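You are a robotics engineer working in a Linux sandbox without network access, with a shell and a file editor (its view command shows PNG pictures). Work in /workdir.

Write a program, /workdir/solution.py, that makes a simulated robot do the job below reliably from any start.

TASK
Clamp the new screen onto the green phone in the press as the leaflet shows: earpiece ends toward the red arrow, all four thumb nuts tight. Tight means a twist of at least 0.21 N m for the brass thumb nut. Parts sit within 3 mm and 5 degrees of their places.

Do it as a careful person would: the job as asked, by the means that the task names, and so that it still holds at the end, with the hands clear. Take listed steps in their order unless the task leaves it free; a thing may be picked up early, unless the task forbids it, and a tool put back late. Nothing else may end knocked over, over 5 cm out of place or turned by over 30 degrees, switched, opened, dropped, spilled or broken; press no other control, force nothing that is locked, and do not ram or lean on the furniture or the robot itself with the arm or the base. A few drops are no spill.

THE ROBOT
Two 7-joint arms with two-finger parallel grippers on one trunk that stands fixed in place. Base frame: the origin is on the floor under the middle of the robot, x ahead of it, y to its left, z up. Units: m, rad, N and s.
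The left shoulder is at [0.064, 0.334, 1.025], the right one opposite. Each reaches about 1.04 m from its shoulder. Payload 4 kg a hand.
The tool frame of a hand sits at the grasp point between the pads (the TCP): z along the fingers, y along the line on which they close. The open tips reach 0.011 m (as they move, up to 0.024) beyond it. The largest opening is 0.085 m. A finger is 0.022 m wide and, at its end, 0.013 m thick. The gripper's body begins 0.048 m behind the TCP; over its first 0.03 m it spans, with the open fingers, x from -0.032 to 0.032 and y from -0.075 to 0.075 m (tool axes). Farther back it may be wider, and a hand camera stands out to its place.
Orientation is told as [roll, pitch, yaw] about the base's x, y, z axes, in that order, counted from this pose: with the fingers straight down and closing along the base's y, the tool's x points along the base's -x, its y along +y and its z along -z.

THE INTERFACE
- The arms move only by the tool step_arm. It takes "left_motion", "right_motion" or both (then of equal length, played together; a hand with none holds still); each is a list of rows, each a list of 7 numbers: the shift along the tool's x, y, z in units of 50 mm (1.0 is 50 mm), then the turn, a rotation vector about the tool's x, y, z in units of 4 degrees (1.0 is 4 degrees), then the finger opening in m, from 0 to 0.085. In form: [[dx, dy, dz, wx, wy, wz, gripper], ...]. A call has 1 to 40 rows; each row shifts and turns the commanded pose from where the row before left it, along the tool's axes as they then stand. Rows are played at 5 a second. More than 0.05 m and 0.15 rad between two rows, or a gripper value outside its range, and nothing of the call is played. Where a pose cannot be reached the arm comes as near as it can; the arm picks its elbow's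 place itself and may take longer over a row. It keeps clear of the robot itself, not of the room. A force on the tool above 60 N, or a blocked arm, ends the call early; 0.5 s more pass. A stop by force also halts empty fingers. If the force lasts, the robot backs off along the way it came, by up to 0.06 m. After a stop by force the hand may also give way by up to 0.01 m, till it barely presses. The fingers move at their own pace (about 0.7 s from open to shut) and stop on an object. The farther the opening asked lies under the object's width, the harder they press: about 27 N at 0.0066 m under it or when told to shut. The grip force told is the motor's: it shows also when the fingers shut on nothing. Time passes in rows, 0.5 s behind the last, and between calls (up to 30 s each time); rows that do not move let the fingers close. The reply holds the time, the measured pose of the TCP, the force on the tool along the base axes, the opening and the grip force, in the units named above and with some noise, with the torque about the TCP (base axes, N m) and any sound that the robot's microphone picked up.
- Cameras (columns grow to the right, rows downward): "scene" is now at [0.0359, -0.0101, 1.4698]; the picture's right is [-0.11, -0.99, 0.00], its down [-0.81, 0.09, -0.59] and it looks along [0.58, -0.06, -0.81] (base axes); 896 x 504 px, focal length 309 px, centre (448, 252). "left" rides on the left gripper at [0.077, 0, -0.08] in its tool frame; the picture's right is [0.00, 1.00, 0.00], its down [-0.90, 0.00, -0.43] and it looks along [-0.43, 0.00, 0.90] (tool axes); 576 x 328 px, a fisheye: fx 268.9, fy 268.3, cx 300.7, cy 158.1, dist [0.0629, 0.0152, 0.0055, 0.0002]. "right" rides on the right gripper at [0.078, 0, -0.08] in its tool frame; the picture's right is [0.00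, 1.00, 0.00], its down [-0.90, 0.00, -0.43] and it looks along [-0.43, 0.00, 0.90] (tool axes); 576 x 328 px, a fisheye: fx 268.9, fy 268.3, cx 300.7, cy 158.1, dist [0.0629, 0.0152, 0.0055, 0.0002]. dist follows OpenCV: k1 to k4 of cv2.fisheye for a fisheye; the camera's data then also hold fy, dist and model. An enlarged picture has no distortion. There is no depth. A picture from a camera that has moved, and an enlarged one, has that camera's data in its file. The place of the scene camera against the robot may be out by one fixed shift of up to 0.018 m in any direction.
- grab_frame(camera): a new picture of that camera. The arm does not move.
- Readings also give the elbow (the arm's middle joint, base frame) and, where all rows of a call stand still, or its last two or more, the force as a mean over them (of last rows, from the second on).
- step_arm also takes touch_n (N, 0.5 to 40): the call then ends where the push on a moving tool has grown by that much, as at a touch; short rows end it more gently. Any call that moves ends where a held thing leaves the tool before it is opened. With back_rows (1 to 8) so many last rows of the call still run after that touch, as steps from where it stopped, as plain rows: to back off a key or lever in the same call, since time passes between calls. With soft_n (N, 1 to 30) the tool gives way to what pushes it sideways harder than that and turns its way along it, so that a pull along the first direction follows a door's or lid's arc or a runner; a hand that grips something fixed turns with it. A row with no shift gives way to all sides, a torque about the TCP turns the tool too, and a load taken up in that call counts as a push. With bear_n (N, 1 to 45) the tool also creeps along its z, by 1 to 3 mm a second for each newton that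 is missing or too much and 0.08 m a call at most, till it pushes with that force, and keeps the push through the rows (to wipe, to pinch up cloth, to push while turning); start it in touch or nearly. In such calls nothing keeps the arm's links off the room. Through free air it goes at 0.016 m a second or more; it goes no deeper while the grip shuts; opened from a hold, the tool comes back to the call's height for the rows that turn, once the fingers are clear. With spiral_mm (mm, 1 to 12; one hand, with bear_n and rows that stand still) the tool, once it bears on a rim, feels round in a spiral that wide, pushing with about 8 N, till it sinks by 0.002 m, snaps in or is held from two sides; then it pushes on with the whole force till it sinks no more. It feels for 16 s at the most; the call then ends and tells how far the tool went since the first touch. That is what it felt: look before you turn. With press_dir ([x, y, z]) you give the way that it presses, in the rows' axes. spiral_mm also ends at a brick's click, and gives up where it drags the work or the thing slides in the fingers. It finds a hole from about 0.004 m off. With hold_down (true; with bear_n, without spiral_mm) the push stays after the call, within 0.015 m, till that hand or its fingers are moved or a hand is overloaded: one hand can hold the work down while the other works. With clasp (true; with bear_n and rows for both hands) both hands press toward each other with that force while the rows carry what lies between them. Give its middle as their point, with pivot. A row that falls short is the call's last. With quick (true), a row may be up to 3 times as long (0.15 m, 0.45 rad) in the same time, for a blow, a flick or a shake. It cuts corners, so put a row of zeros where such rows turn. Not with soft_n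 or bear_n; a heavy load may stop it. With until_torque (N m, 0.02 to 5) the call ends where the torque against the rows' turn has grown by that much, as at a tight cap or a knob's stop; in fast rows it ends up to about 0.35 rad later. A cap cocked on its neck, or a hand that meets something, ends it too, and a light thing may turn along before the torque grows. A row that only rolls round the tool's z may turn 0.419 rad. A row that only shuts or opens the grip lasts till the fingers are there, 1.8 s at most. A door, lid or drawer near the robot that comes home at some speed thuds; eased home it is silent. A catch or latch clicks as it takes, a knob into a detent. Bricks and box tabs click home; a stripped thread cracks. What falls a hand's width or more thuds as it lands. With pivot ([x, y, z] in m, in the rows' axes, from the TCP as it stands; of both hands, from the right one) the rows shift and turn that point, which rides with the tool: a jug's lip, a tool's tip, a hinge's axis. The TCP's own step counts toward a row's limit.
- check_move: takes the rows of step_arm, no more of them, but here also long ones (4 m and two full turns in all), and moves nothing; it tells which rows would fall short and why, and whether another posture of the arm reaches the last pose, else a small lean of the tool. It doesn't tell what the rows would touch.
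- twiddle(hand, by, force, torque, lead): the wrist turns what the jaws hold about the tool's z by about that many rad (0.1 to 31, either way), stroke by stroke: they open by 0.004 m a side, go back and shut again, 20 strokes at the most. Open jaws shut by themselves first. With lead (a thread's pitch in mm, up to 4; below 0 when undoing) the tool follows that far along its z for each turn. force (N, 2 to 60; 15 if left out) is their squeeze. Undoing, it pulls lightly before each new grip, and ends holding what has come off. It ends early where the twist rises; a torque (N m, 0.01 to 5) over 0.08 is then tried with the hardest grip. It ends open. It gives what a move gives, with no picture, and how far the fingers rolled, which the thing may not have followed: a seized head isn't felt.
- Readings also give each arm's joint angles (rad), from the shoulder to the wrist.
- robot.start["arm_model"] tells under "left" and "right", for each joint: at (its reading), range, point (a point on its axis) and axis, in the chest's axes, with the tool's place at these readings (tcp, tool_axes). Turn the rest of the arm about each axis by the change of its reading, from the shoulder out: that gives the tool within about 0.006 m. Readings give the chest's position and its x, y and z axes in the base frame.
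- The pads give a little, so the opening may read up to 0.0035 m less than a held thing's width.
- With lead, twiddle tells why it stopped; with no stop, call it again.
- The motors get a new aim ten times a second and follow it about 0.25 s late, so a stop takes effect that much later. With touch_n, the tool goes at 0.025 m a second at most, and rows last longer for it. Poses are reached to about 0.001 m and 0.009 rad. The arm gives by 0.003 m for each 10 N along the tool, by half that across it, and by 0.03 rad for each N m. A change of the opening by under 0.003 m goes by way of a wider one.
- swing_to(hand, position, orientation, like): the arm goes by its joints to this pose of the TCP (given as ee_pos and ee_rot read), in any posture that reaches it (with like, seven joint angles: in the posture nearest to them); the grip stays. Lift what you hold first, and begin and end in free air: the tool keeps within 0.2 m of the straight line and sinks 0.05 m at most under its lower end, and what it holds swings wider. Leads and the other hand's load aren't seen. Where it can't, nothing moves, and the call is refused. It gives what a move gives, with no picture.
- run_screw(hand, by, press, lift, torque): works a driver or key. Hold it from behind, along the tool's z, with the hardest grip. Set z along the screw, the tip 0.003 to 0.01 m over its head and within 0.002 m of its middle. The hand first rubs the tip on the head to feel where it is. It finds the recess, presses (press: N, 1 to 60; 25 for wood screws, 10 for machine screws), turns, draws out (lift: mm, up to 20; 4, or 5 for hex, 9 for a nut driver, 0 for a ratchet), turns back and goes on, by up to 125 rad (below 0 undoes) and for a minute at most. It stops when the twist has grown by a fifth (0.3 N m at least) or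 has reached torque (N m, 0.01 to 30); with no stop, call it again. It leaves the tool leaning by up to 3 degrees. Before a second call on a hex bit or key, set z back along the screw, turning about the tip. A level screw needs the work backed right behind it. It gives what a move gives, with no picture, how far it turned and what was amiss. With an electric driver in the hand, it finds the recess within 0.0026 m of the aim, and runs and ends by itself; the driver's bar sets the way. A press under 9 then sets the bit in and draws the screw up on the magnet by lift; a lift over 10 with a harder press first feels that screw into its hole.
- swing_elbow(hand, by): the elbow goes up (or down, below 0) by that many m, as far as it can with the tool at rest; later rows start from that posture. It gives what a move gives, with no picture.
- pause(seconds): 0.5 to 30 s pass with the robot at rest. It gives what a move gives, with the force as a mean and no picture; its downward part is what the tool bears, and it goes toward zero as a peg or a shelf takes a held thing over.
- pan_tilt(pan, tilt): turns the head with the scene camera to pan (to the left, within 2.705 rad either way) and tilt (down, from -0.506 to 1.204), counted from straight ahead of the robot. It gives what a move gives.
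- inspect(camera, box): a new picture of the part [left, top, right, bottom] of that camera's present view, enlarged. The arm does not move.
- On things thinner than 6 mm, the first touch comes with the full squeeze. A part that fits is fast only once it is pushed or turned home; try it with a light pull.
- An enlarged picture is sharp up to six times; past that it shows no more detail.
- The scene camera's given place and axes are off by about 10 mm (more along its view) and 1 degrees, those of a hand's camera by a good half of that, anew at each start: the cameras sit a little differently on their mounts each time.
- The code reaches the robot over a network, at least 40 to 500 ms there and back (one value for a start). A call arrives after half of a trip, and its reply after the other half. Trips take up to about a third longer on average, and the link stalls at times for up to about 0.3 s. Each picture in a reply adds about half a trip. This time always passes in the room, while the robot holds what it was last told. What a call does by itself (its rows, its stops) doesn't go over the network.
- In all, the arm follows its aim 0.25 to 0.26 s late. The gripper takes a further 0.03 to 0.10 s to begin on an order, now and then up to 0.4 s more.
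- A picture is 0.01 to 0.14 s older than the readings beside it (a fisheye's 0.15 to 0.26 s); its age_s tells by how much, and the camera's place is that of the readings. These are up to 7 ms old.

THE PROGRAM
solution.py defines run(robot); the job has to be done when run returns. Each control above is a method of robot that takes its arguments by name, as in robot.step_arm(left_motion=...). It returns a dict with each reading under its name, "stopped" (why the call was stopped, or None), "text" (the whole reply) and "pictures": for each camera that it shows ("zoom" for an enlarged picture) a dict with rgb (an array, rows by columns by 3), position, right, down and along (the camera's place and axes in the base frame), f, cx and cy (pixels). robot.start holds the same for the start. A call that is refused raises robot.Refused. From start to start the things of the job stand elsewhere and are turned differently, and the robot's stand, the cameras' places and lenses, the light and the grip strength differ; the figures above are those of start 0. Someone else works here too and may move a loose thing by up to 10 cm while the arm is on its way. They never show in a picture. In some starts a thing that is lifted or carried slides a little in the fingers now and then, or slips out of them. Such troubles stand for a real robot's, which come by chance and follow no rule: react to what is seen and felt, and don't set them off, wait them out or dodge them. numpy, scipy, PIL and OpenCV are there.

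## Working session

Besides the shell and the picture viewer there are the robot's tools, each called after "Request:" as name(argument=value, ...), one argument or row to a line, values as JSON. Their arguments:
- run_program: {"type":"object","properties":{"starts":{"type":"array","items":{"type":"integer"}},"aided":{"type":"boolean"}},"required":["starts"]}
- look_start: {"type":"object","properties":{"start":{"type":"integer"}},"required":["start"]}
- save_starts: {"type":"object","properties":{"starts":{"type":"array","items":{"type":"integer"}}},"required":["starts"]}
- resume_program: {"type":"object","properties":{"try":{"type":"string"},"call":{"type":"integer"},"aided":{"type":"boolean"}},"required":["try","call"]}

Start 0 reads:
time_s: 0.0
left_ee_pos: [0.3754, 0.0004, 1.0306]
left_ee_rot: [0.0, 0.001, 0.0]
left_ft_force: [0.0, 0.6, -0.1]
left_wrist_torque: [0.03, 0.0, 0.01]
left_gripper_width: 0.0849
left_finger_force: 0.1
left_joint angles: [0.721, 0.375, -0.122, 1.447, 0.045, 1.321, 2.295]
left_elbow: [0.1798, 0.2336, 1.4164]
right_ee_pos: [0.2928, -0.3545, 1.0268]
right_ee_rot: [-0.001, 0.0, 0.0]
right_ft_force: [0.2, 0.0, -0.6]
right_wrist_torque: [0.0, 0.01, 0.05]
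right_gripper_width: 0.0853
right_finger_force: 0.1
right_joint angles: [-1.649, -0.433, -1.018, 2.039, -0.375, 1.358, -2.382]
right_elbow: [0.0638, -0.1506, 1.4049]
chest position: [0.0006, 0.0004, 1.0253]
chest axes: [[1.0, 0.0004, 0.0], [-0.0004, 1.0, 0.0], [0.0, 0.0, 1.0]]
head pan, tilt: [-0.11, 0.944]
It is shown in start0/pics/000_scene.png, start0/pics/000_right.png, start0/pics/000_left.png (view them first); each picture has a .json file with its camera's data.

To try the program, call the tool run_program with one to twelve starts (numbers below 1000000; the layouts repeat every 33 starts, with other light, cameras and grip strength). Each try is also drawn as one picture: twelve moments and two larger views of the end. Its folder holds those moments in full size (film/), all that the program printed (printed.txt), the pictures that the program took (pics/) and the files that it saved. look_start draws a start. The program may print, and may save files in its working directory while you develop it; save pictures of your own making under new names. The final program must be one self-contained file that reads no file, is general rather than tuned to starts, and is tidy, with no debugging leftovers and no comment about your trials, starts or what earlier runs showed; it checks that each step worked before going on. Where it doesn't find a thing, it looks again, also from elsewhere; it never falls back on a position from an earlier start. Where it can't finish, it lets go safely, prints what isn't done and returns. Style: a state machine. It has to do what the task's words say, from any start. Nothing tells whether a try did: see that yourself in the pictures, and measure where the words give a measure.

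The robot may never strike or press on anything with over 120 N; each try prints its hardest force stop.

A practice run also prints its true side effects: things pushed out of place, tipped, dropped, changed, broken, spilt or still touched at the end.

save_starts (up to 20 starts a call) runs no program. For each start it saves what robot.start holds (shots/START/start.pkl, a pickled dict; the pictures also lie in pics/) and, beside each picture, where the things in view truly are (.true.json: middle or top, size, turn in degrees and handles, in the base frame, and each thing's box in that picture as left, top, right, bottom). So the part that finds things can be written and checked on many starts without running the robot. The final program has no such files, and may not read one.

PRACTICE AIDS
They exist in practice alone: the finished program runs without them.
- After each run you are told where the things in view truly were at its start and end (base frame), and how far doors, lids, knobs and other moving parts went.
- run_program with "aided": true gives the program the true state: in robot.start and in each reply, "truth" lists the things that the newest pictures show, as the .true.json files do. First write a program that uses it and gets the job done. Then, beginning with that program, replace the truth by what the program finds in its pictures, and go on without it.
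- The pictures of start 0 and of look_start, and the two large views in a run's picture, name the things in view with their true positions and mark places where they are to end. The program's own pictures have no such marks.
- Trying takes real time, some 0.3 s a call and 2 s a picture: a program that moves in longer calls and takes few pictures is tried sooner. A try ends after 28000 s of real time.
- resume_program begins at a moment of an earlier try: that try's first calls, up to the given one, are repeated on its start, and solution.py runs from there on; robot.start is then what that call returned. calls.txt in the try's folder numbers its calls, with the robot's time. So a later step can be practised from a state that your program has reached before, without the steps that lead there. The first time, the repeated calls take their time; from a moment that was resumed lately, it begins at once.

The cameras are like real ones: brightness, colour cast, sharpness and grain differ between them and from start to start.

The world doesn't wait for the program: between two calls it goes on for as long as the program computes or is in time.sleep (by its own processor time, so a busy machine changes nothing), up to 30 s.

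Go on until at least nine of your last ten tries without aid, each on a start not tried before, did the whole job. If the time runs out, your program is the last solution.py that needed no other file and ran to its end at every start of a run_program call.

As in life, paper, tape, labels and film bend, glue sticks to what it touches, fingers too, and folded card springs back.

```bash
cd /workdir; ls -laR . | head -50; for f in start0/pics/*.json; do echo $f; cat $f; echo; done; nproc; free -g; python3 -c "import cv2, scipy, numpy; print(cv2.__version__, scipy.__version__, numpy.__version__)"
```

```text
.:
total 16
drwxr-xr-x  4 agent agent 4096 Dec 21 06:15 .
drwxr-xr-x 22 root  root  4096 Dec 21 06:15 ..
drwxr-xr-x  2 agent agent 4096 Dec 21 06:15 pics
drwxr-xr-x  3 agent agent 4096 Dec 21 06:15 start0

./pics:
total 8
drwxr-xr-x 2 agent agent 4096 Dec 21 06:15 .
drwxr-xr-x 4 agent agent 4096 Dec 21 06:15 ..

./start0:
total 12
drwxr-xr-x 3 agent agent 4096 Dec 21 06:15 .
drwxr-xr-x 4 agent agent 4096 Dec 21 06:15 ..
drwxr-xr-x 2 agent agent 4096 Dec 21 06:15 pics

./start0/pics:
total 1040
drwxr-xr-x 2 agent agent   4096 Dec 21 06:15 .
drwxr-xr-x 3 agent agent   4096 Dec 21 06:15 ..
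-rw-r--r-- 1 agent agent    269 Jan  1  1970 000_left.json
-rw-r--r-- 1 agent agent 241778 Jan  1  1970 000_left.png
-rw-r--r-- 1 agent agent    271 Jan  1  1970 000_right.json
-rw-r--r-- 1 agent agent 233812 Jan  1  1970 000_right.png
-rw-r--r-- 1 agent agent    196 Jan  1  1970 000_scene.json
-rw-r--r-- 1 agent agent 559073 Jan  1  1970 000_scene.png
start0/pics/000_left.json
{"position": [0.2999, 0.0007, 1.1076], "right": [-0.0013, 1.0, -0.001], "down": [0.9034, 0.0016, 0.429], "along": [0.429, -0.0003, -0.9034], "f": 268.9, "cx": 300.7, "cy": 158.1, "fy": 268.3, "dist": [0.0629, 0.0152, 0.0055, 0.0002], "model": "fisheye", "age_s": 0.202}
start0/pics/000_right.json
{"position": [0.2133, -0.3539, 1.1066], "right": [-0.0017, 1.0, 0.0001], "down": [0.9025, 0.0014, 0.4307], "along": [0.4307, 0.0008, -0.9025], "f": 268.9, "cx": 300.7, "cy": 158.1, "fy": 268.3, "dist": [0.0629, 0.0152, 0.0055, 0.0002], "model": "fisheye", "age_s": 0.165}
start0/pics/000_scene.json
{"position": [0.0359, -0.0101, 1.4698], "right": [-0.1091, -0.994, 0.0], "down": [-0.8052, 0.0883, -0.5864], "along": [0.5829, -0.064, -0.81], "f": 309.4, "cx": 448.0, "cy": 252.0, "age_s": 0.028}
2
               total        used        free      shared  buff/cache   available
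Mem:               3           0           3           0           0           3
Swap:              0           0           0
4.12.0 1.16.1 2.3.5
```

View /workdir/start0/pics/000_scene.png

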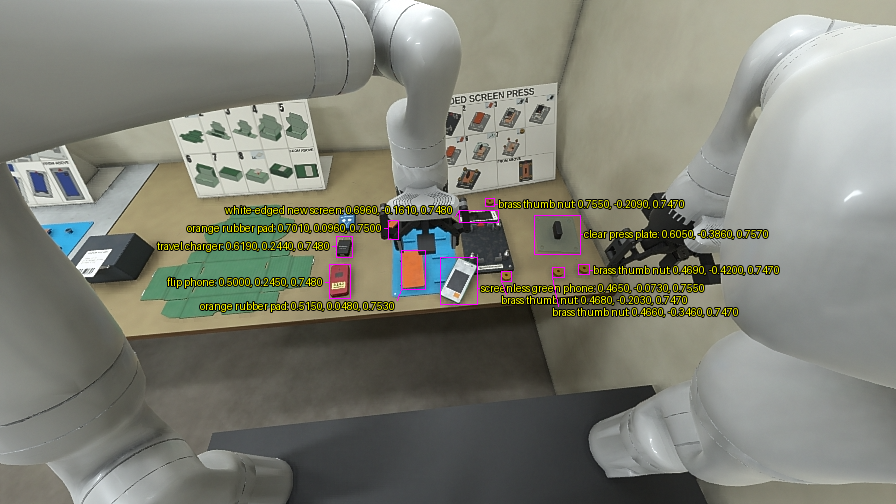

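View /workdir/start0/pics/000_right.png

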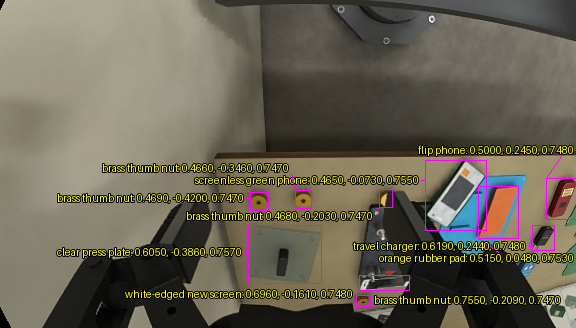

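View /workdir/start0/pics/000_left.png

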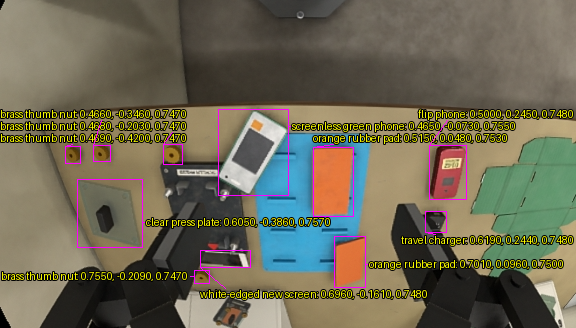

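Request:
save_starts(
  starts=[0,1,2,3,4,5,6,7,8,9,10,11,12,13,14,15,16,17,18,19],
)

```text
shots/0: start.pkl, pics/000_scene.true.json, pics/000_right.true.json, pics/000_left.true.json
shots/1: start.pkl, pics/000_scene.true.json, pics/000_right.true.json, pics/000_left.true.json
shots/2: start.pkl, pics/000_scene.true.json, pics/000_right.true.json, pics/000_left.true.json
shots/3: start.pkl, pics/000_scene.true.json, pics/000_right.true.json, pics/000_left.true.json
shots/4: start.pkl, pics/000_scene.true.json, pics/000_right.true.json, pics/000_left.true.json
shots/5: start.pkl, pics/000_scene.true.json, pics/000_right.true.json, pics/000_left.true.json
shots/6: start.pkl, pics/000_scene.true.json, pics/000_right.true.json, pics/000_left.true.json
shots/7: start.pkl, pics/000_scene.true.json, pics/000_right.true.json, pics/000_left.true.json
shots/8: start.pkl, pics/000_scene.true.json, pics/000_right.true.json, pics/000_left.true.json
shots/9: start.pkl, pics/000_scene.true.json, pics/000_right.true.json, pics/000_left.true.json
shots/10: start.pkl, pics/000_scene.true.json, pics/000_right.true.json, pics/000_left.true.json
shots/11: start.pkl, pics/000_scene.true.json, pics/000_right.true.json, pics/000_left.true.json
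shots/12: start.pkl, pics/000_scene.true.json, pics/000_right.true.json, pics/000_left.true.json
shots/13: start.pkl, pics/000_scene.true.json, pics/000_right.true.json, pics/000_left.true.json
shots/14: start.pkl, pics/000_scene.true.json, pics/000_right.true.json, pics/000_left.true.json
shots/15: start.pkl, pics/000_scene.true.json, pics/000_right.true.json, pics/000_left.true.json
shots/16: start.pkl, pics/000_scene.true.json, pics/000_right.true.json, pics/000_left.true.json
shots/17: start.pkl, pics/000_scene.true.json, pics/000_right.true.json, pics/000_left.true.json
shots/18: start.pkl, pics/000_scene.true.json, pics/000_right.true.json, pics/000_left.true.json
shots/19: start.pkl, pics/000_scene.true.json, pics/000_right.true.json, pics/000_left.true.json
```

Request:
look_start(
  start=1,
)

```text
time_s: 0.0
left_ee_pos: [0.4566, 0.0521, 1.0005]
left_ee_rot: [0.0, 0.002, 0.0]
left_ft_force: [0.2, 0.0, -1.3]
left_wrist_torque: [-0.04, 0.0, -0.03]
left_gripper_width: 0.0851
left_finger_force: 0.1
left_joint angles: [0.386, 0.48, -0.351, 1.41, 0.166, 1.281, 2.395]
left_elbow: [0.2415, 0.2642, 1.4]
right_ee_pos: [0.3222, -0.3288, 1.0471]
right_ee_rot: [-0.001, -0.002, -0.001]
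right_ft_force: [-0.1, 0.4, -0.7]
right_wrist_torque: [0.01, 0.01, -0.02]
right_gripper_width: 0.0852
right_finger_force: 0.1
right_joint angles: [-1.791, -0.559, -1.082, 1.927, -0.489, 1.508, -2.328]
right_elbow: [0.0999, -0.108, 1.3797]
chest position: [0.0001, 0.0002, 1.025]
chest axes: [[1.0, 0.0, 0.0], [0.0, 1.0, 0.0], [0.0, 0.0, 1.0]]
head pan, tilt: [-0.187, 0.916]
pictures: runs/002_start1/pics/000_scene.png, runs/002_start1/pics/000_right.png, runs/002_start1/pics/000_left.png
```

```bash
cd /workdir; cat shots/0/pics/000_scene.true.json; echo; python3 -c "
import pickle
s=pickle.load(open('shots/0/start.pkl','rb'))
for k,v in s.items():
    if k=='pictures':
        for c,p in v.items(): print(c,{kk:(vv if kk!='rgb' else vv.shape) for kk,vv in p.items()})
    else: print(k,repr(v))
"
```

```text
{"time_s": 0.0, "things": [{"name": "orange rubber pad", "centre": [0.515, 0.048, 0.753], "size": [0.059, 0.121, 0.005], "yaw": -89.0, "tilt": 0, "foot_top_z": [0.751, 0.756], "box": [401, 250, 425, 289]}, {"name": "screenless green phone", "centre": [0.465, -0.073, 0.755], "size": [0.059, 0.121, 0.009], "yaw": -120.0, "tilt": 10, "foot_top_z": [0.739, 0.77], "box": [440, 257, 477, 304]}, {"name": "white-edged new screen", "centre": [0.696, -0.161, 0.748], "size": [0.056, 0.118, 0.003], "yaw": -180.0, "tilt": 14, "foot_top_z": [0.74, 0.756], "box": [459, 210, 498, 222]}, {"name": "orange rubber pad", "centre": [0.701, 0.096, 0.75], "size": [0.059, 0.121, 0.005], "yaw": 95.0, "tilt": 16, "foot_top_z": [0.74, 0.761], "box": [388, 220, 398, 239]}, {"name": "clear press plate", "centre": [0.605, -0.386, 0.757], "size": [0.122, 0.14, 0.034], "yaw": -99.0, "tilt": 0, "foot_top_z": [0.74, 0.774], "box": [534, 215, 580, 254]}, {"name": "brass thumb nut", "centre": [0.755, -0.209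, 0.747], "size": [0.028, 0.028, 0.015], "yaw": 131.0, "tilt": 0, "foot_top_z": [0.74, 0.755], "box": [485, 198, 494, 206]}, {"name": "brass thumb nut", "centre": [0.469, -0.42, 0.747], "size": [0.028, 0.028, 0.015], "yaw": 179.0, "tilt": 0, "foot_top_z": [0.74, 0.755], "box": [578, 264, 589, 274]}, {"name": "brass thumb nut", "centre": [0.468, -0.203, 0.747], "size": [0.028, 0.028, 0.015], "yaw": 161.0, "tilt": 0, "foot_top_z": [0.74, 0.755], "box": [501, 271, 511, 281]}, {"name": "brass thumb nut", "centre": [0.466, -0.346, 0.747], "size": [0.028, 0.028, 0.015], "yaw": 31.0, "tilt": 0, "foot_top_z": [0.74, 0.755], "box": [552, 267, 564, 277]}, {"name": "flip phone", "centre": [0.5, 0.245, 0.748], "size": [0.047, 0.094, 0.017], "yaw": -86.0, "tilt": 0, "foot_top_z": [0.74, 0.757], "box": [329, 264, 350, 298]}, {"name": "travel charger", "centre": [0.619, 0.244, 0.748], "size": [0.036, 0.068, 0.017], "yaw": -96.0, "tilt": 0, "foot_top_z": [0.74, 0.757], "box": [336, 236, 352, 257]}]}
stopped None
text 'time_s: 0.0\nleft_ee_pos: [0.3754, 0.0004, 1.0306]\nleft_ee_rot: [0.0, 0.001, 0.0]\nleft_ft_force: [0.0, 0.6, -0.1]\nleft_wrist_torque: [0.03, 0.0, 0.01]\nleft_gripper_width: 0.0849\nleft_finger_force: 0.1\nleft_joint angles: [0.721, 0.375, -0.122, 1.447, 0.045, 1.321, 2.295]\nleft_elbow: [0.1798, 0.2336, 1.4164]\nright_ee_pos: [0.2928, -0.3545, 1.0268]\nright_ee_rot: [-0.001, 0.0, 0.0]\nright_ft_force: [0.2, 0.0, -0.6]\nright_wrist_torque: [0.0, 0.01, 0.05]\nright_gripper_width: 0.0853\nright_finger_force: 0.1\nright_joint angles: [-1.649, -0.433, -1.018, 2.039, -0.375, 1.358, -2.382]\nright_elbow: [0.0638, -0.1506, 1.4049]\nchest position: [0.0006, 0.0004, 1.0253]\nchest axes: [[1.0, 0.0004, 0.0], [-0.0004, 1.0, 0.0], [0.0, 0.0, 1.0]]\nhead pan, tilt: [-0.11, 0.944]'
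time_s 0.0
left_ee_pos [0.3754, 0.0004, 1.0306]
left_ee_rot [0.0, 0.001, 0.0]
left_ft_force [0.0, 0.6, -0.1]
left_wrist_torque [0.03, 0.0, 0.01]
left_gripper_width 0.0849
left_finger_force 0.1
left_joint angles [0.721, 0.375, -0.122, 1.447, 0.045, 1.321, 2.295]
left_elbow [0.1798, 0.2336, 1.4164]
right_ee_pos [0.2928, -0.3545, 1.0268]
right_ee_rot [-0.001, 0.0, 0.0]
right_ft_force [0.2, 0.0, -0.6]
right_wrist_torque [0.0, 0.01, 0.05]
right_gripper_width 0.0853
right_finger_force 0.1
right_joint angles [-1.649, -0.433, -1.018, 2.039, -0.375, 1.358, -2.382]
right_elbow [0.0638, -0.1506, 1.4049]
chest position [0.0006, 0.0004, 1.0253]
chest axes [[1.0, 0.0004, 0.0], [-0.0004, 1.0, 0.0], [0.0, 0.0, 1.0]]
head pan, tilt [-0.11, 0.944]
scene {'position': array([ 0.0359, -0.0101,  1.4698]), 'right': array([-0.1091, -0.994 ,  0.    ]), 'down': array([-0.8052,  0.0883, -0.5864]), 'along': array([ 0.5829, -0.064 , -0.81  ]), 'f': 309.4, 'cx': 448.0, 'cy': 252.0, 'age_s': 0.028, 'rgb': (504, 896, 3)}
right {'position': array([ 0.2133, -0.3539,  1.1066]), 'right': array([-1.7e-03,  1.0e+00,  1.0e-04]), 'down': array([0.9025, 0.0014, 0.4307]), 'along': array([ 4.307e-01,  8.000e-04, -9.025e-01]), 'f': 268.9, 'cx': 300.7, 'cy': 158.1, 'fy': 268.3, 'dist': array([0.0629, 0.0152, 0.0055, 0.0002]), 'model': 'fisheye', 'age_s': 0.165, 'rgb': (328, 576, 3)}
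left {'position': array([2.9990e-01, 7.0000e-04, 1.1076e+00]), 'right': array([-0.0013,  1.    , -0.001 ]), 'down': array([0.9034, 0.0016, 0.429 ]), 'along': array([ 4.290e-01, -3.000e-04, -9.034e-01]), 'f': 268.9, 'cx': 300.7, 'cy': 158.1, 'fy': 268.3, 'dist': array([0.0629, 0.0152, 0.0055, 0.0002]), 'model': 'fisheye', 'age_s': 0.202, 'rgb': (328, 576, 3)}
```

View /workdir/runs/002_start1/pics/000_scene.png

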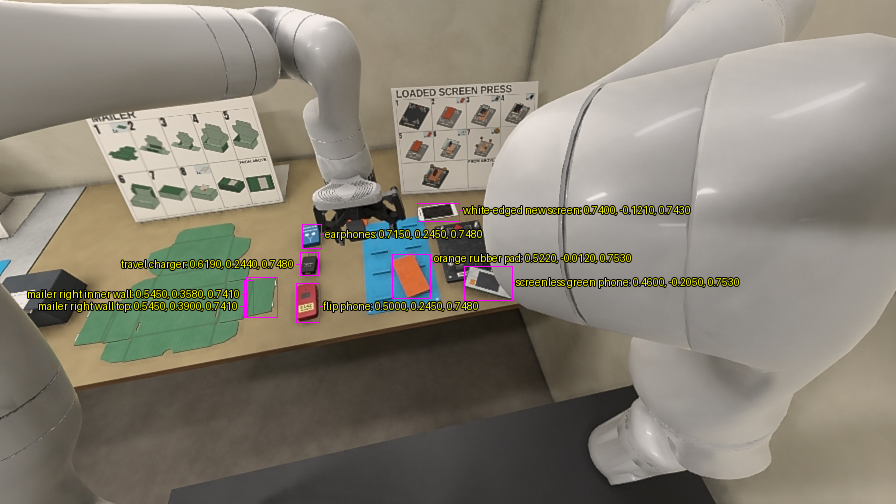

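```bash
cd /workdir; cat > solution.py <<'EOF'
import numpy as np
from scipy.spatial.transform import Rotation as Rot
R0=np.diag([-1.,1,-1])
def pose(r,h):
    return np.array(r[h+'_ee_pos']), Rot.from_euler('xyz',r[h+'_ee_rot']).as_matrix()@R0
def rows_to(p,R,p2,R2,g):
    rv=Rot.from_matrix(R.T@R2).as_rotvec()
    n=int(max(1,np.ceil(np.linalg.norm(p2-p)/0.04),np.ceil(np.linalg.norm(rv)/0.12)))
    out=[]
    for i in range(n):
        Ri=R@Rot.from_rotvec(rv*i/n).as_matrix()
        out.append(list(Ri.T@(p2-p)/n/0.05)+list(np.degrees(rv/n)/4)+[g])
    return out
def run(robot):
    s=robot.start
    print(s.keys()); print(s.get('arm_model'))
    p,R=pose(s,'left')
    r=robot.step_arm(left_motion=rows_to(p,R,np.array([0.35,0.35,1.03]),R0,0.085))
    print(r['text']); print(r.keys(), r['pictures'].keys())
    r=robot.grab_frame(camera='scene')
    for box in ([430,75,570,205],[435,95,505,145],[495,90,565,140],[435,125,505,175],[485,125,555,175],[435,155,545,200],[380,190,600,310],[450,200,530,290]):
        r=robot.inspect(camera='scene',box=box)
        print(r['text'])
        print({k:(v if k!='rgb' else v.shape) for k,v in r['pictures']['zoom'].items()})
EOF
```

```text
(no output)
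```

Request:
run_program(
  starts=[0],
  aided=true,
)

```text
start 0: the program ran to its end; ended at 7 s after 10 calls; force stops 0; side effects: none; picture: runs/003_start0/film.png
truly, at the start (base frame, m): orange rubber pad middle [0.515, 0.048, 0.753], turned -89.0 degrees; screenless green phone middle [0.465, -0.073, 0.755], turned -120.0 degrees; white-edged new screen middle [0.696, -0.161, 0.748], turned -180.0 degrees; orange rubber pad middle [0.701, 0.096, 0.75], turned 95.0 degrees; clear press plate middle [0.605, -0.386, 0.757], turned -99.0 degrees; brass thumb nut middle [0.755, -0.209, 0.747], turned 131.0 degrees; brass thumb nut middle [0.469, -0.42, 0.747], turned 179.0 degrees; brass thumb nut middle [0.468, -0.203, 0.747], turned 161.0 degrees; brass thumb nut middle [0.466, -0.346, 0.747], turned 31.0 degrees; flip phone middle [0.5, 0.245, 0.748], turned -86.0 degrees; travel charger middle [0.619, 0.244, 0.748], turned -96.0 degrees
truly, at the end (base frame, m): orange rubber pad middle [0.515, 0.048, 0.753], turned -89.0 degrees; screenless green phone middle [0.465, -0.073, 0.755], turned -120.0 degrees; white-edged new screen middle [0.696, -0.161, 0.748], turned -180.0 degrees; orange rubber pad middle [0.701, 0.096, 0.75], turned 95.0 degrees; clear press plate middle [0.605, -0.386, 0.757], turned -99.0 degrees; brass thumb nut middle [0.755, -0.209, 0.747], turned 131.0 degrees; brass thumb nut middle [0.469, -0.42, 0.747], turned 179.0 degrees; brass thumb nut middle [0.468, -0.203, 0.747], turned 161.0 degrees; brass thumb nut middle [0.466, -0.346, 0.747], turned 31.0 degrees; mailer right front ear middle [0.461, 0.43, 0.741], turned to -0.0 degrees (shut 90.0, open 0.0); flip phone middle [0.5, 0.245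, 0.748], turned -86.0 degrees; mailer right inner wall middle [0.545, 0.359, 0.741], turned to 0.0 degrees (shut 90.0, open 0.0); mailer right wall top middle [0.545, 0.39, 0.741], turned to 0.0 degrees (shut 90.0, open 0.0); mailer right outer wall middle [0.545, 0.423, 0.741], turned to -0.0 degrees (shut 90.0, open 0.0); mailer front wall middle [0.46, 0.545, 0.741], turned to 0.0 degrees (shut 90.0, open 0.0); travel charger middle [0.619, 0.244, 0.748], turned -96.0 degrees
truly, parts that move: mailer right front ear turns from 90 (shut) to 0 (open) degrees: -0 at the start, -0 to -0 on the way, -0 at the end; mailer right inner wall turns from 90 (shut) to 0 (open) degrees: 0 at the start, 0 to 0 on the way, 0 at the end; mailer right wall top turns from 90 (shut) to 0 (open) degrees: 0 at the start, 0 to 0 on the way, 0 at the end; mailer right outer wall turns from 90 (shut) to 0 (open) degrees: -0 at the start, -0 to -0 on the way, -0 at the end; mailer front wall turns from 90 (shut) to 0 (open) degrees: 0 at the start, 0 to 0 on the way, 0 at the end
 tilt', 'truth', 'pictures']) dict_keys([])
3.88 times; it has an f, cx and cy of its own
{'position': array([ 0.0359, -0.0101,  1.4698]), 'right': array([-0.1094, -0.994 ,  0.    ]), 'down': array([-0.8051,  0.0886, -0.5864]), 'along': array([ 0.5829, -0.0642, -0.81  ]), 'f': 1199.4, 'cx': 246.4, 'cy': 686.2, 'age_s': 0.017, 'rgb': (504, 896, 3)}
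10.08 times; it has an f, cx and cy of its own
{'position': array([ 0.0359, -0.0101,  1.4698]), 'right': array([-0.1094, -0.994 ,  0.    ]), 'down': array([-0.8051,  0.0886, -0.5864]), 'along': array([ 0.5829, -0.0642, -0.81  ]), 'f': 3118.4, 'cx': 226.2, 'cy': 1582.6, 'age_s': 0.04, 'rgb': (504, 896, 3)}
10.08 times; it has an f, cx and cy of its own
{'position': array([ 0.0359, -0.0101,  1.4698]), 'right': array([-0.1094, -0.994 ,  0.    ]), 'down': array([-0.8051,  0.0887, -0.5864]), 'along': array([ 0.5829, -0.0642, -0.81  ]), 'f': 3118.4, 'cx': -378.6, 'cy': 1633.0, 'age_s': 0.03, 'rgb': (504, 896, 3)}
10.08 times; it has an f, cx and cy of its own
{'position': array([ 0.0359, -0.0101,  1.4698]), 'right': array([-0.1094, -0.994 ,  0.    ]), 'down': array([-0.8051,  0.0887, -0.5864]), 'along': array([ 0.5829, -0.0642, -0.81  ]), 'f': 3118.4, 'cx': 226.2, 'cy': 1280.2, 'age_s': 0.033, 'rgb': (504, 896, 3)}
10.08 times; it has an f, cx and cy of its own
{'position': array([ 0.0359, -0.0101,  1.4698]), 'right': array([-0.1094, -0.994 ,  0.    ]), 'down': array([-0.8051,  0.0887, -0.5864]), 'along': array([ 0.5829, -0.0642, -0.81  ]), 'f': 3118.4, 'cx': -277.8, 'cy': 1280.2, 'age_s': 0.032, 'rgb': (504, 896, 3)}
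8.14 times; it has an f, cx and cy of its own
{'position': array([ 0.0359, -0.0101,  1.4698]), 'right': array([-0.1094, -0.994 ,  0.    ]), 'down': array([-0.8051,  0.0887, -0.5864]), 'along': array([ 0.5829, -0.0642, -0.81  ]), 'f': 2519.9, 'cx': 105.9, 'cy': 858.8, 'age_s': 0.035, 'rgb': (504, 896, 3)}
4.07 times; it has an f, cx and cy of its own
{'position': array([ 0.0359, -0.0101,  1.4698]), 'right': array([-0.1094, -0.994 ,  0.    ]), 'down': array([-0.8051,  0.0887, -0.5864]), 'along': array([ 0.5829, -0.0642, -0.81  ]), 'f': 1259.9, 'cx': 276.9, 'cy': 260.1, 'age_s': 0.025, 'rgb': (504, 896, 3)}
5.60 times; it has an f, cx and cy of its own
{'position': array([ 0.0359, -0.0101,  1.4698]), 'right': array([-0.1094, -0.994 ,  0.    ]), 'down': array([-0.8051,  0.0887, -0.5864]), 'along': array([ 0.5829, -0.0642, -0.81  ]), 'f': 1732.4, 'cx': 212.8, 'cy': 291.2, 'age_s': 0.015, 'rgb': (504, 896, 3)}
```

```bash
cd /workdir; ls -R runs/003_start0; cat runs/003_start0/printed.txt | head -40 | cut -c1-3000; cat runs/003_start0/calls.txt
```

```text
runs/003_start0:
calls.txt
film
film.png
pics
printed.txt
solution.py

runs/003_start0/film:
00_0s.png
01_0s.png
02_5s.png
03_5s.png
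04_5s.png
05_5s.png
06_6s.png
07_6s.png
08_6s.png
09_6s.png
10_7s.png
11_7s.png

runs/003_start0/pics:
000_left.json
000_left.png
000_right.json
000_right.png
000_scene.json
000_scene.png
003_scene.json
003_scene.png
004_zoom.json
004_zoom.png
005_zoom.json
005_zoom.png
006_zoom.json
006_zoom.png
007_zoom.json
007_zoom.png
008_zoom.json
008_zoom.png
009_zoom.json
009_zoom.png
010_zoom.json
010_zoom.png
011_zoom.json
011_zoom.png
dict_keys(['stopped', 'text', 'time_s', 'left_ee_pos', 'left_ee_rot', 'left_ft_force', 'left_wrist_torque', 'left_gripper_width', 'left_finger_force', 'left_joint angles', 'left_elbow', 'right_ee_pos', 'right_ee_rot', 'right_ft_force', 'right_wrist_torque', 'right_gripper_width', 'right_finger_force', 'right_joint angles', 'right_elbow', 'chest position', 'chest axes', 'head pan, tilt', 'truth', 'pictures', 'arm_model'])
{'left': {'at': [0.72047, 0.37559, -0.122, 1.44688, 0.04608, 1.32191, 2.29581], 'range': [[-3.05433, 3.05433], [-2.19911, 2.19911], [-3.05433, 3.05433], [0.03491, 2.53073], [-3.05433, 3.05433], [-2.04204, 2.04204], [-3.05433, 3.05433]], 'point': [[0.06, 0.33, -0.1284], [0.0635, 0.334, 0.0], [0.1258, 0.2879, 0.1957], [0.179, 0.2327, 0.3917], [0.3084, 0.0773, 0.3407], [0.3763, 0.0004, 0.3146], [0.3762, 0.0002, 0.1471]], 'axis': [[0.0, 0.0, -1.0], [0.6597, 0.7515, 0.0], [0.2757, -0.242, 0.9303], [0.7399, 0.6713, -0.0446], [0.643, -0.7251, -0.2463], [0.7482, 0.6635, 0.0001], [0.0001, 0.0, -1.0]], 'slides': [False, False, False, False, False, False, False], 'tcp': [0.3762, 0.0002, 0.0051], 'tool_axes': [[-1.0, -0.0004, -0.0001], [-0.0004, 1.0, 0.0], [0.0001, 0.0, -1.0]]}, 'right': {'at': [-1.64986, -0.43337, -1.01753, 2.03854, -0.37437, 1.35769, -2.3815], 'range': [[-3.05433, 3.05433], [-2.19911, 2.19911], [-3.05433, 3.05433], [0.03491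, 2.53073], [-3.05433, 3.05433], [-2.04204, 2.04204], [-3.05433, 3.05433]], 'point': [[0.06, -0.33, -0.1284], [0.0546, -0.3296, 0.0], [0.0553, -0.241, 0.1909], [0.066, -0.1483, 0.3796], [0.2174, -0.2839, 0.3331], [0.2926, -0.3551, 0.3106], [0.2926, -0.3549, 0.1431]], 'axis': [[0.0, 0.0, 1.0], [0.9969, -0.079, 0.0], [-0.0332, -0.4187, -0.9075], [0.5848, 0.7282, -0.3574], [-0.7085, 0.6731, 0.2122], [0.6888, 0.725, 0.0], [0.0004, -0.0005, 1.0]], 'slides': [False, False, False, False, False, False, False], 'tcp': [0.2925, -0.3548, 0.0011], 'tool_axes': [[-1.0, -0.0003, 0.0004], [-0.0003, 1.0, 0.0005], [-0.0004, 0.0005, -1.0]]}}
time_s: 5.4
left_ee_pos: [0.3499, 0.351, 1.0271]
left_ee_rot: [-0.002, 0.001, 0.0]
left_ft_force: [0.6, 0.2, -0.6]
left_wrist_torque: [0.0, 0.0, 0.01]
left_gripper_width: 0.0849
left_finger_force: 0.0
left_joint angles: [1.311, -0.14, 1.278, 1.958, 0.14, 1.225, 3.058]
left_elbow: [0.0592, 0.3828, 1.4433]
right_ee_pos: [0.2928, -0.3544, 1.0268]
right_ee_rot: [-0.001, 0.0, 0.0]
right_ft_force: [0.4, 0.6, -0.8]
right_wrist_torque: [0.03, 0.02, -0.03]
right_gripper_width: 0.0853
right_finger_force: 0.0
right_joint angles: [-1.649, -0.433, -1.018, 2.039, -0.375, 1.358, -2.382]
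right_elbow: [0.0638, -0.1506, 1.4049]
left joints allow a turn about the tool's z of: [1.222, -6.109]
chest position: [0.0006, 0.0004, 1.0253]
chest axes: [[1.0, 0.0, 0.0], [0.0, 1.0, 0.0], [0.0, 0.0, 1.0]]
head pan, tilt: [-0.11, 0.944]
dict_keys(['stopped', 'text', 'time_s', 'left_ee_pos', 'left_ee_rot', 'left_ft_force', 'left_wrist_torque', 'left_gripper_width', 'left_finger_force', 'left_joint angles', 'left_elbow', 'right_ee_pos', 'right_ee_rot', 'right_ft_force', 'right_wrist_torque', 'right_gripper_width', 'right_finger_force', 'right_joint angles', 'right_elbow', "left joints allow a turn about the tool's z of", 'chest position', 'chest axes', 'head pan, tilt', 'truth', 'pictures']) dict_keys([])
3.88 times; it has an f, cx and cy of its own
{'position': array([ 0.0359, -0.0101,  1.4698]), 'right': array([-0.1094, -0.994 ,  0.    ]), 'down': array([-0.8051,  0.0886, -0.5864]), 'along': array([ 0.5829, -0.0642, -0.81  ]), 'f': 1199.4, 'cx': 246.4, 'cy': 686.2, 'age_s': 0.017, 'rgb': (504, 896, 3)}
10.08 times; it has an f, cx and cy of its own
{'position': array([ 0.0359, -0.0101,  1.4698]), 'right': array([-0.1094, -0.994 ,  0.    ]), 'down': array([-0.8051,  0.0886, -0.5864]), 'along': array([ 0.5829, -0.0642, -0.81  ]), 'f': 3118.4, 'cx': 226.2, 'cy': 1582.6, 'age_s': 0.04, 'rgb': (504, 896, 3)}
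10.08 times; it has an f, cx and cy of its own
{'position': array([ 0.0359, -0.0101,  1.4698]), 'right': array([-0.1094, -0.994 ,  0.    ]), 'down': array([-0.8051,  0.0887, -0.5864]), 'along': array([ 0.5829, -0.0642, -0.81  ]), 'f': 3118.4, 'cx': -378.6, 'cy': 1633.0, 'age_s': 0.03, 'rgb': (504, 896, 3)}
10.08 times; it has an f, cx and cy of its own
{'position': array([ 0.0359, -0.0101,  1.4698]), 'right': array([-0.1094, -0.994 ,  0.    ]), 'down': array([-0.8051,  0.0887, -0.5864]), 'along': array([ 0.5829, -0.0642, -0.81  ]), 'f': 3118.4, 'cx': 226.2, 'cy': 1280.2, 'age_s': 0.033, 'rgb': (504, 896, 3)}
10.08 times; it has an f, cx and cy of its own
{'position': array([ 0.0359, -0.0101,  1.4698]), 'right': array([-0.1094, -0.994 ,  0.    ]), 'down': array([-0.8051,  0.0887, -0.5864]), 'along': array([ 0.5829, -0.0642, -0.81  ]), 'f': 3118.4, 'cx': -277.8, 'cy': 1280.2, 'age_s': 0.032, 'rgb': (504, 896, 3)}
8.14 times; it has an f, cx and cy of its own
{'position': array([ 0.0359, -0.0101,  1.4698]), 'right': array([-0.1094, -0.994 ,  0.    ]), 'down': array([-0.8051,  0.0887, -0.5864]), 'along': array([ 0.5829, -0.0642, -0.81  ]), 'f': 2519.9, 'cx': 105.9, 'cy': 858.8, 'age_s': 0.035, 'rgb': (504, 896, 3)}
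4.07 times; it has an f, cx and cy of its own
{'position': array([ 0.0359, -0.0101,  1.4698]), 'right': array([-0.1094, -0.994 ,  0.    ]), 'down': array([-0.8051,  0.0887, -0.5864]), 'along': array([ 0.5829, -0.0642, -0.81  ]), 'f': 1259.9, 'cx': 276.9, 'cy': 260.1, 'age_s': 0.025, 'rgb': (504, 896, 3)}
5.60 times; it has an f, cx and cy of its own
{'position': array([ 0.0359, -0.0101,  1.4698]), 'right': array([-0.1094, -0.994 ,  0.    ]), 'down': array([-0.8051,  0.0887, -0.5864]), 'along': array([ 0.5829, -0.0642, -0.81  ]), 'f': 1732.4, 'cx': 212.8, 'cy': 291.2, 'age_s': 0.015, 'rgb': (504, 896, 3)}
1 5.4 s step_arm
2 5.5 s grab_frame
3 5.7 s inspect
4 5.9 s inspect
5 6.1 s inspect
6 6.2 s inspect
7 6.5 s inspect
8 6.6 s inspect
9 6.8 s inspect
10 7.0 s inspect
```

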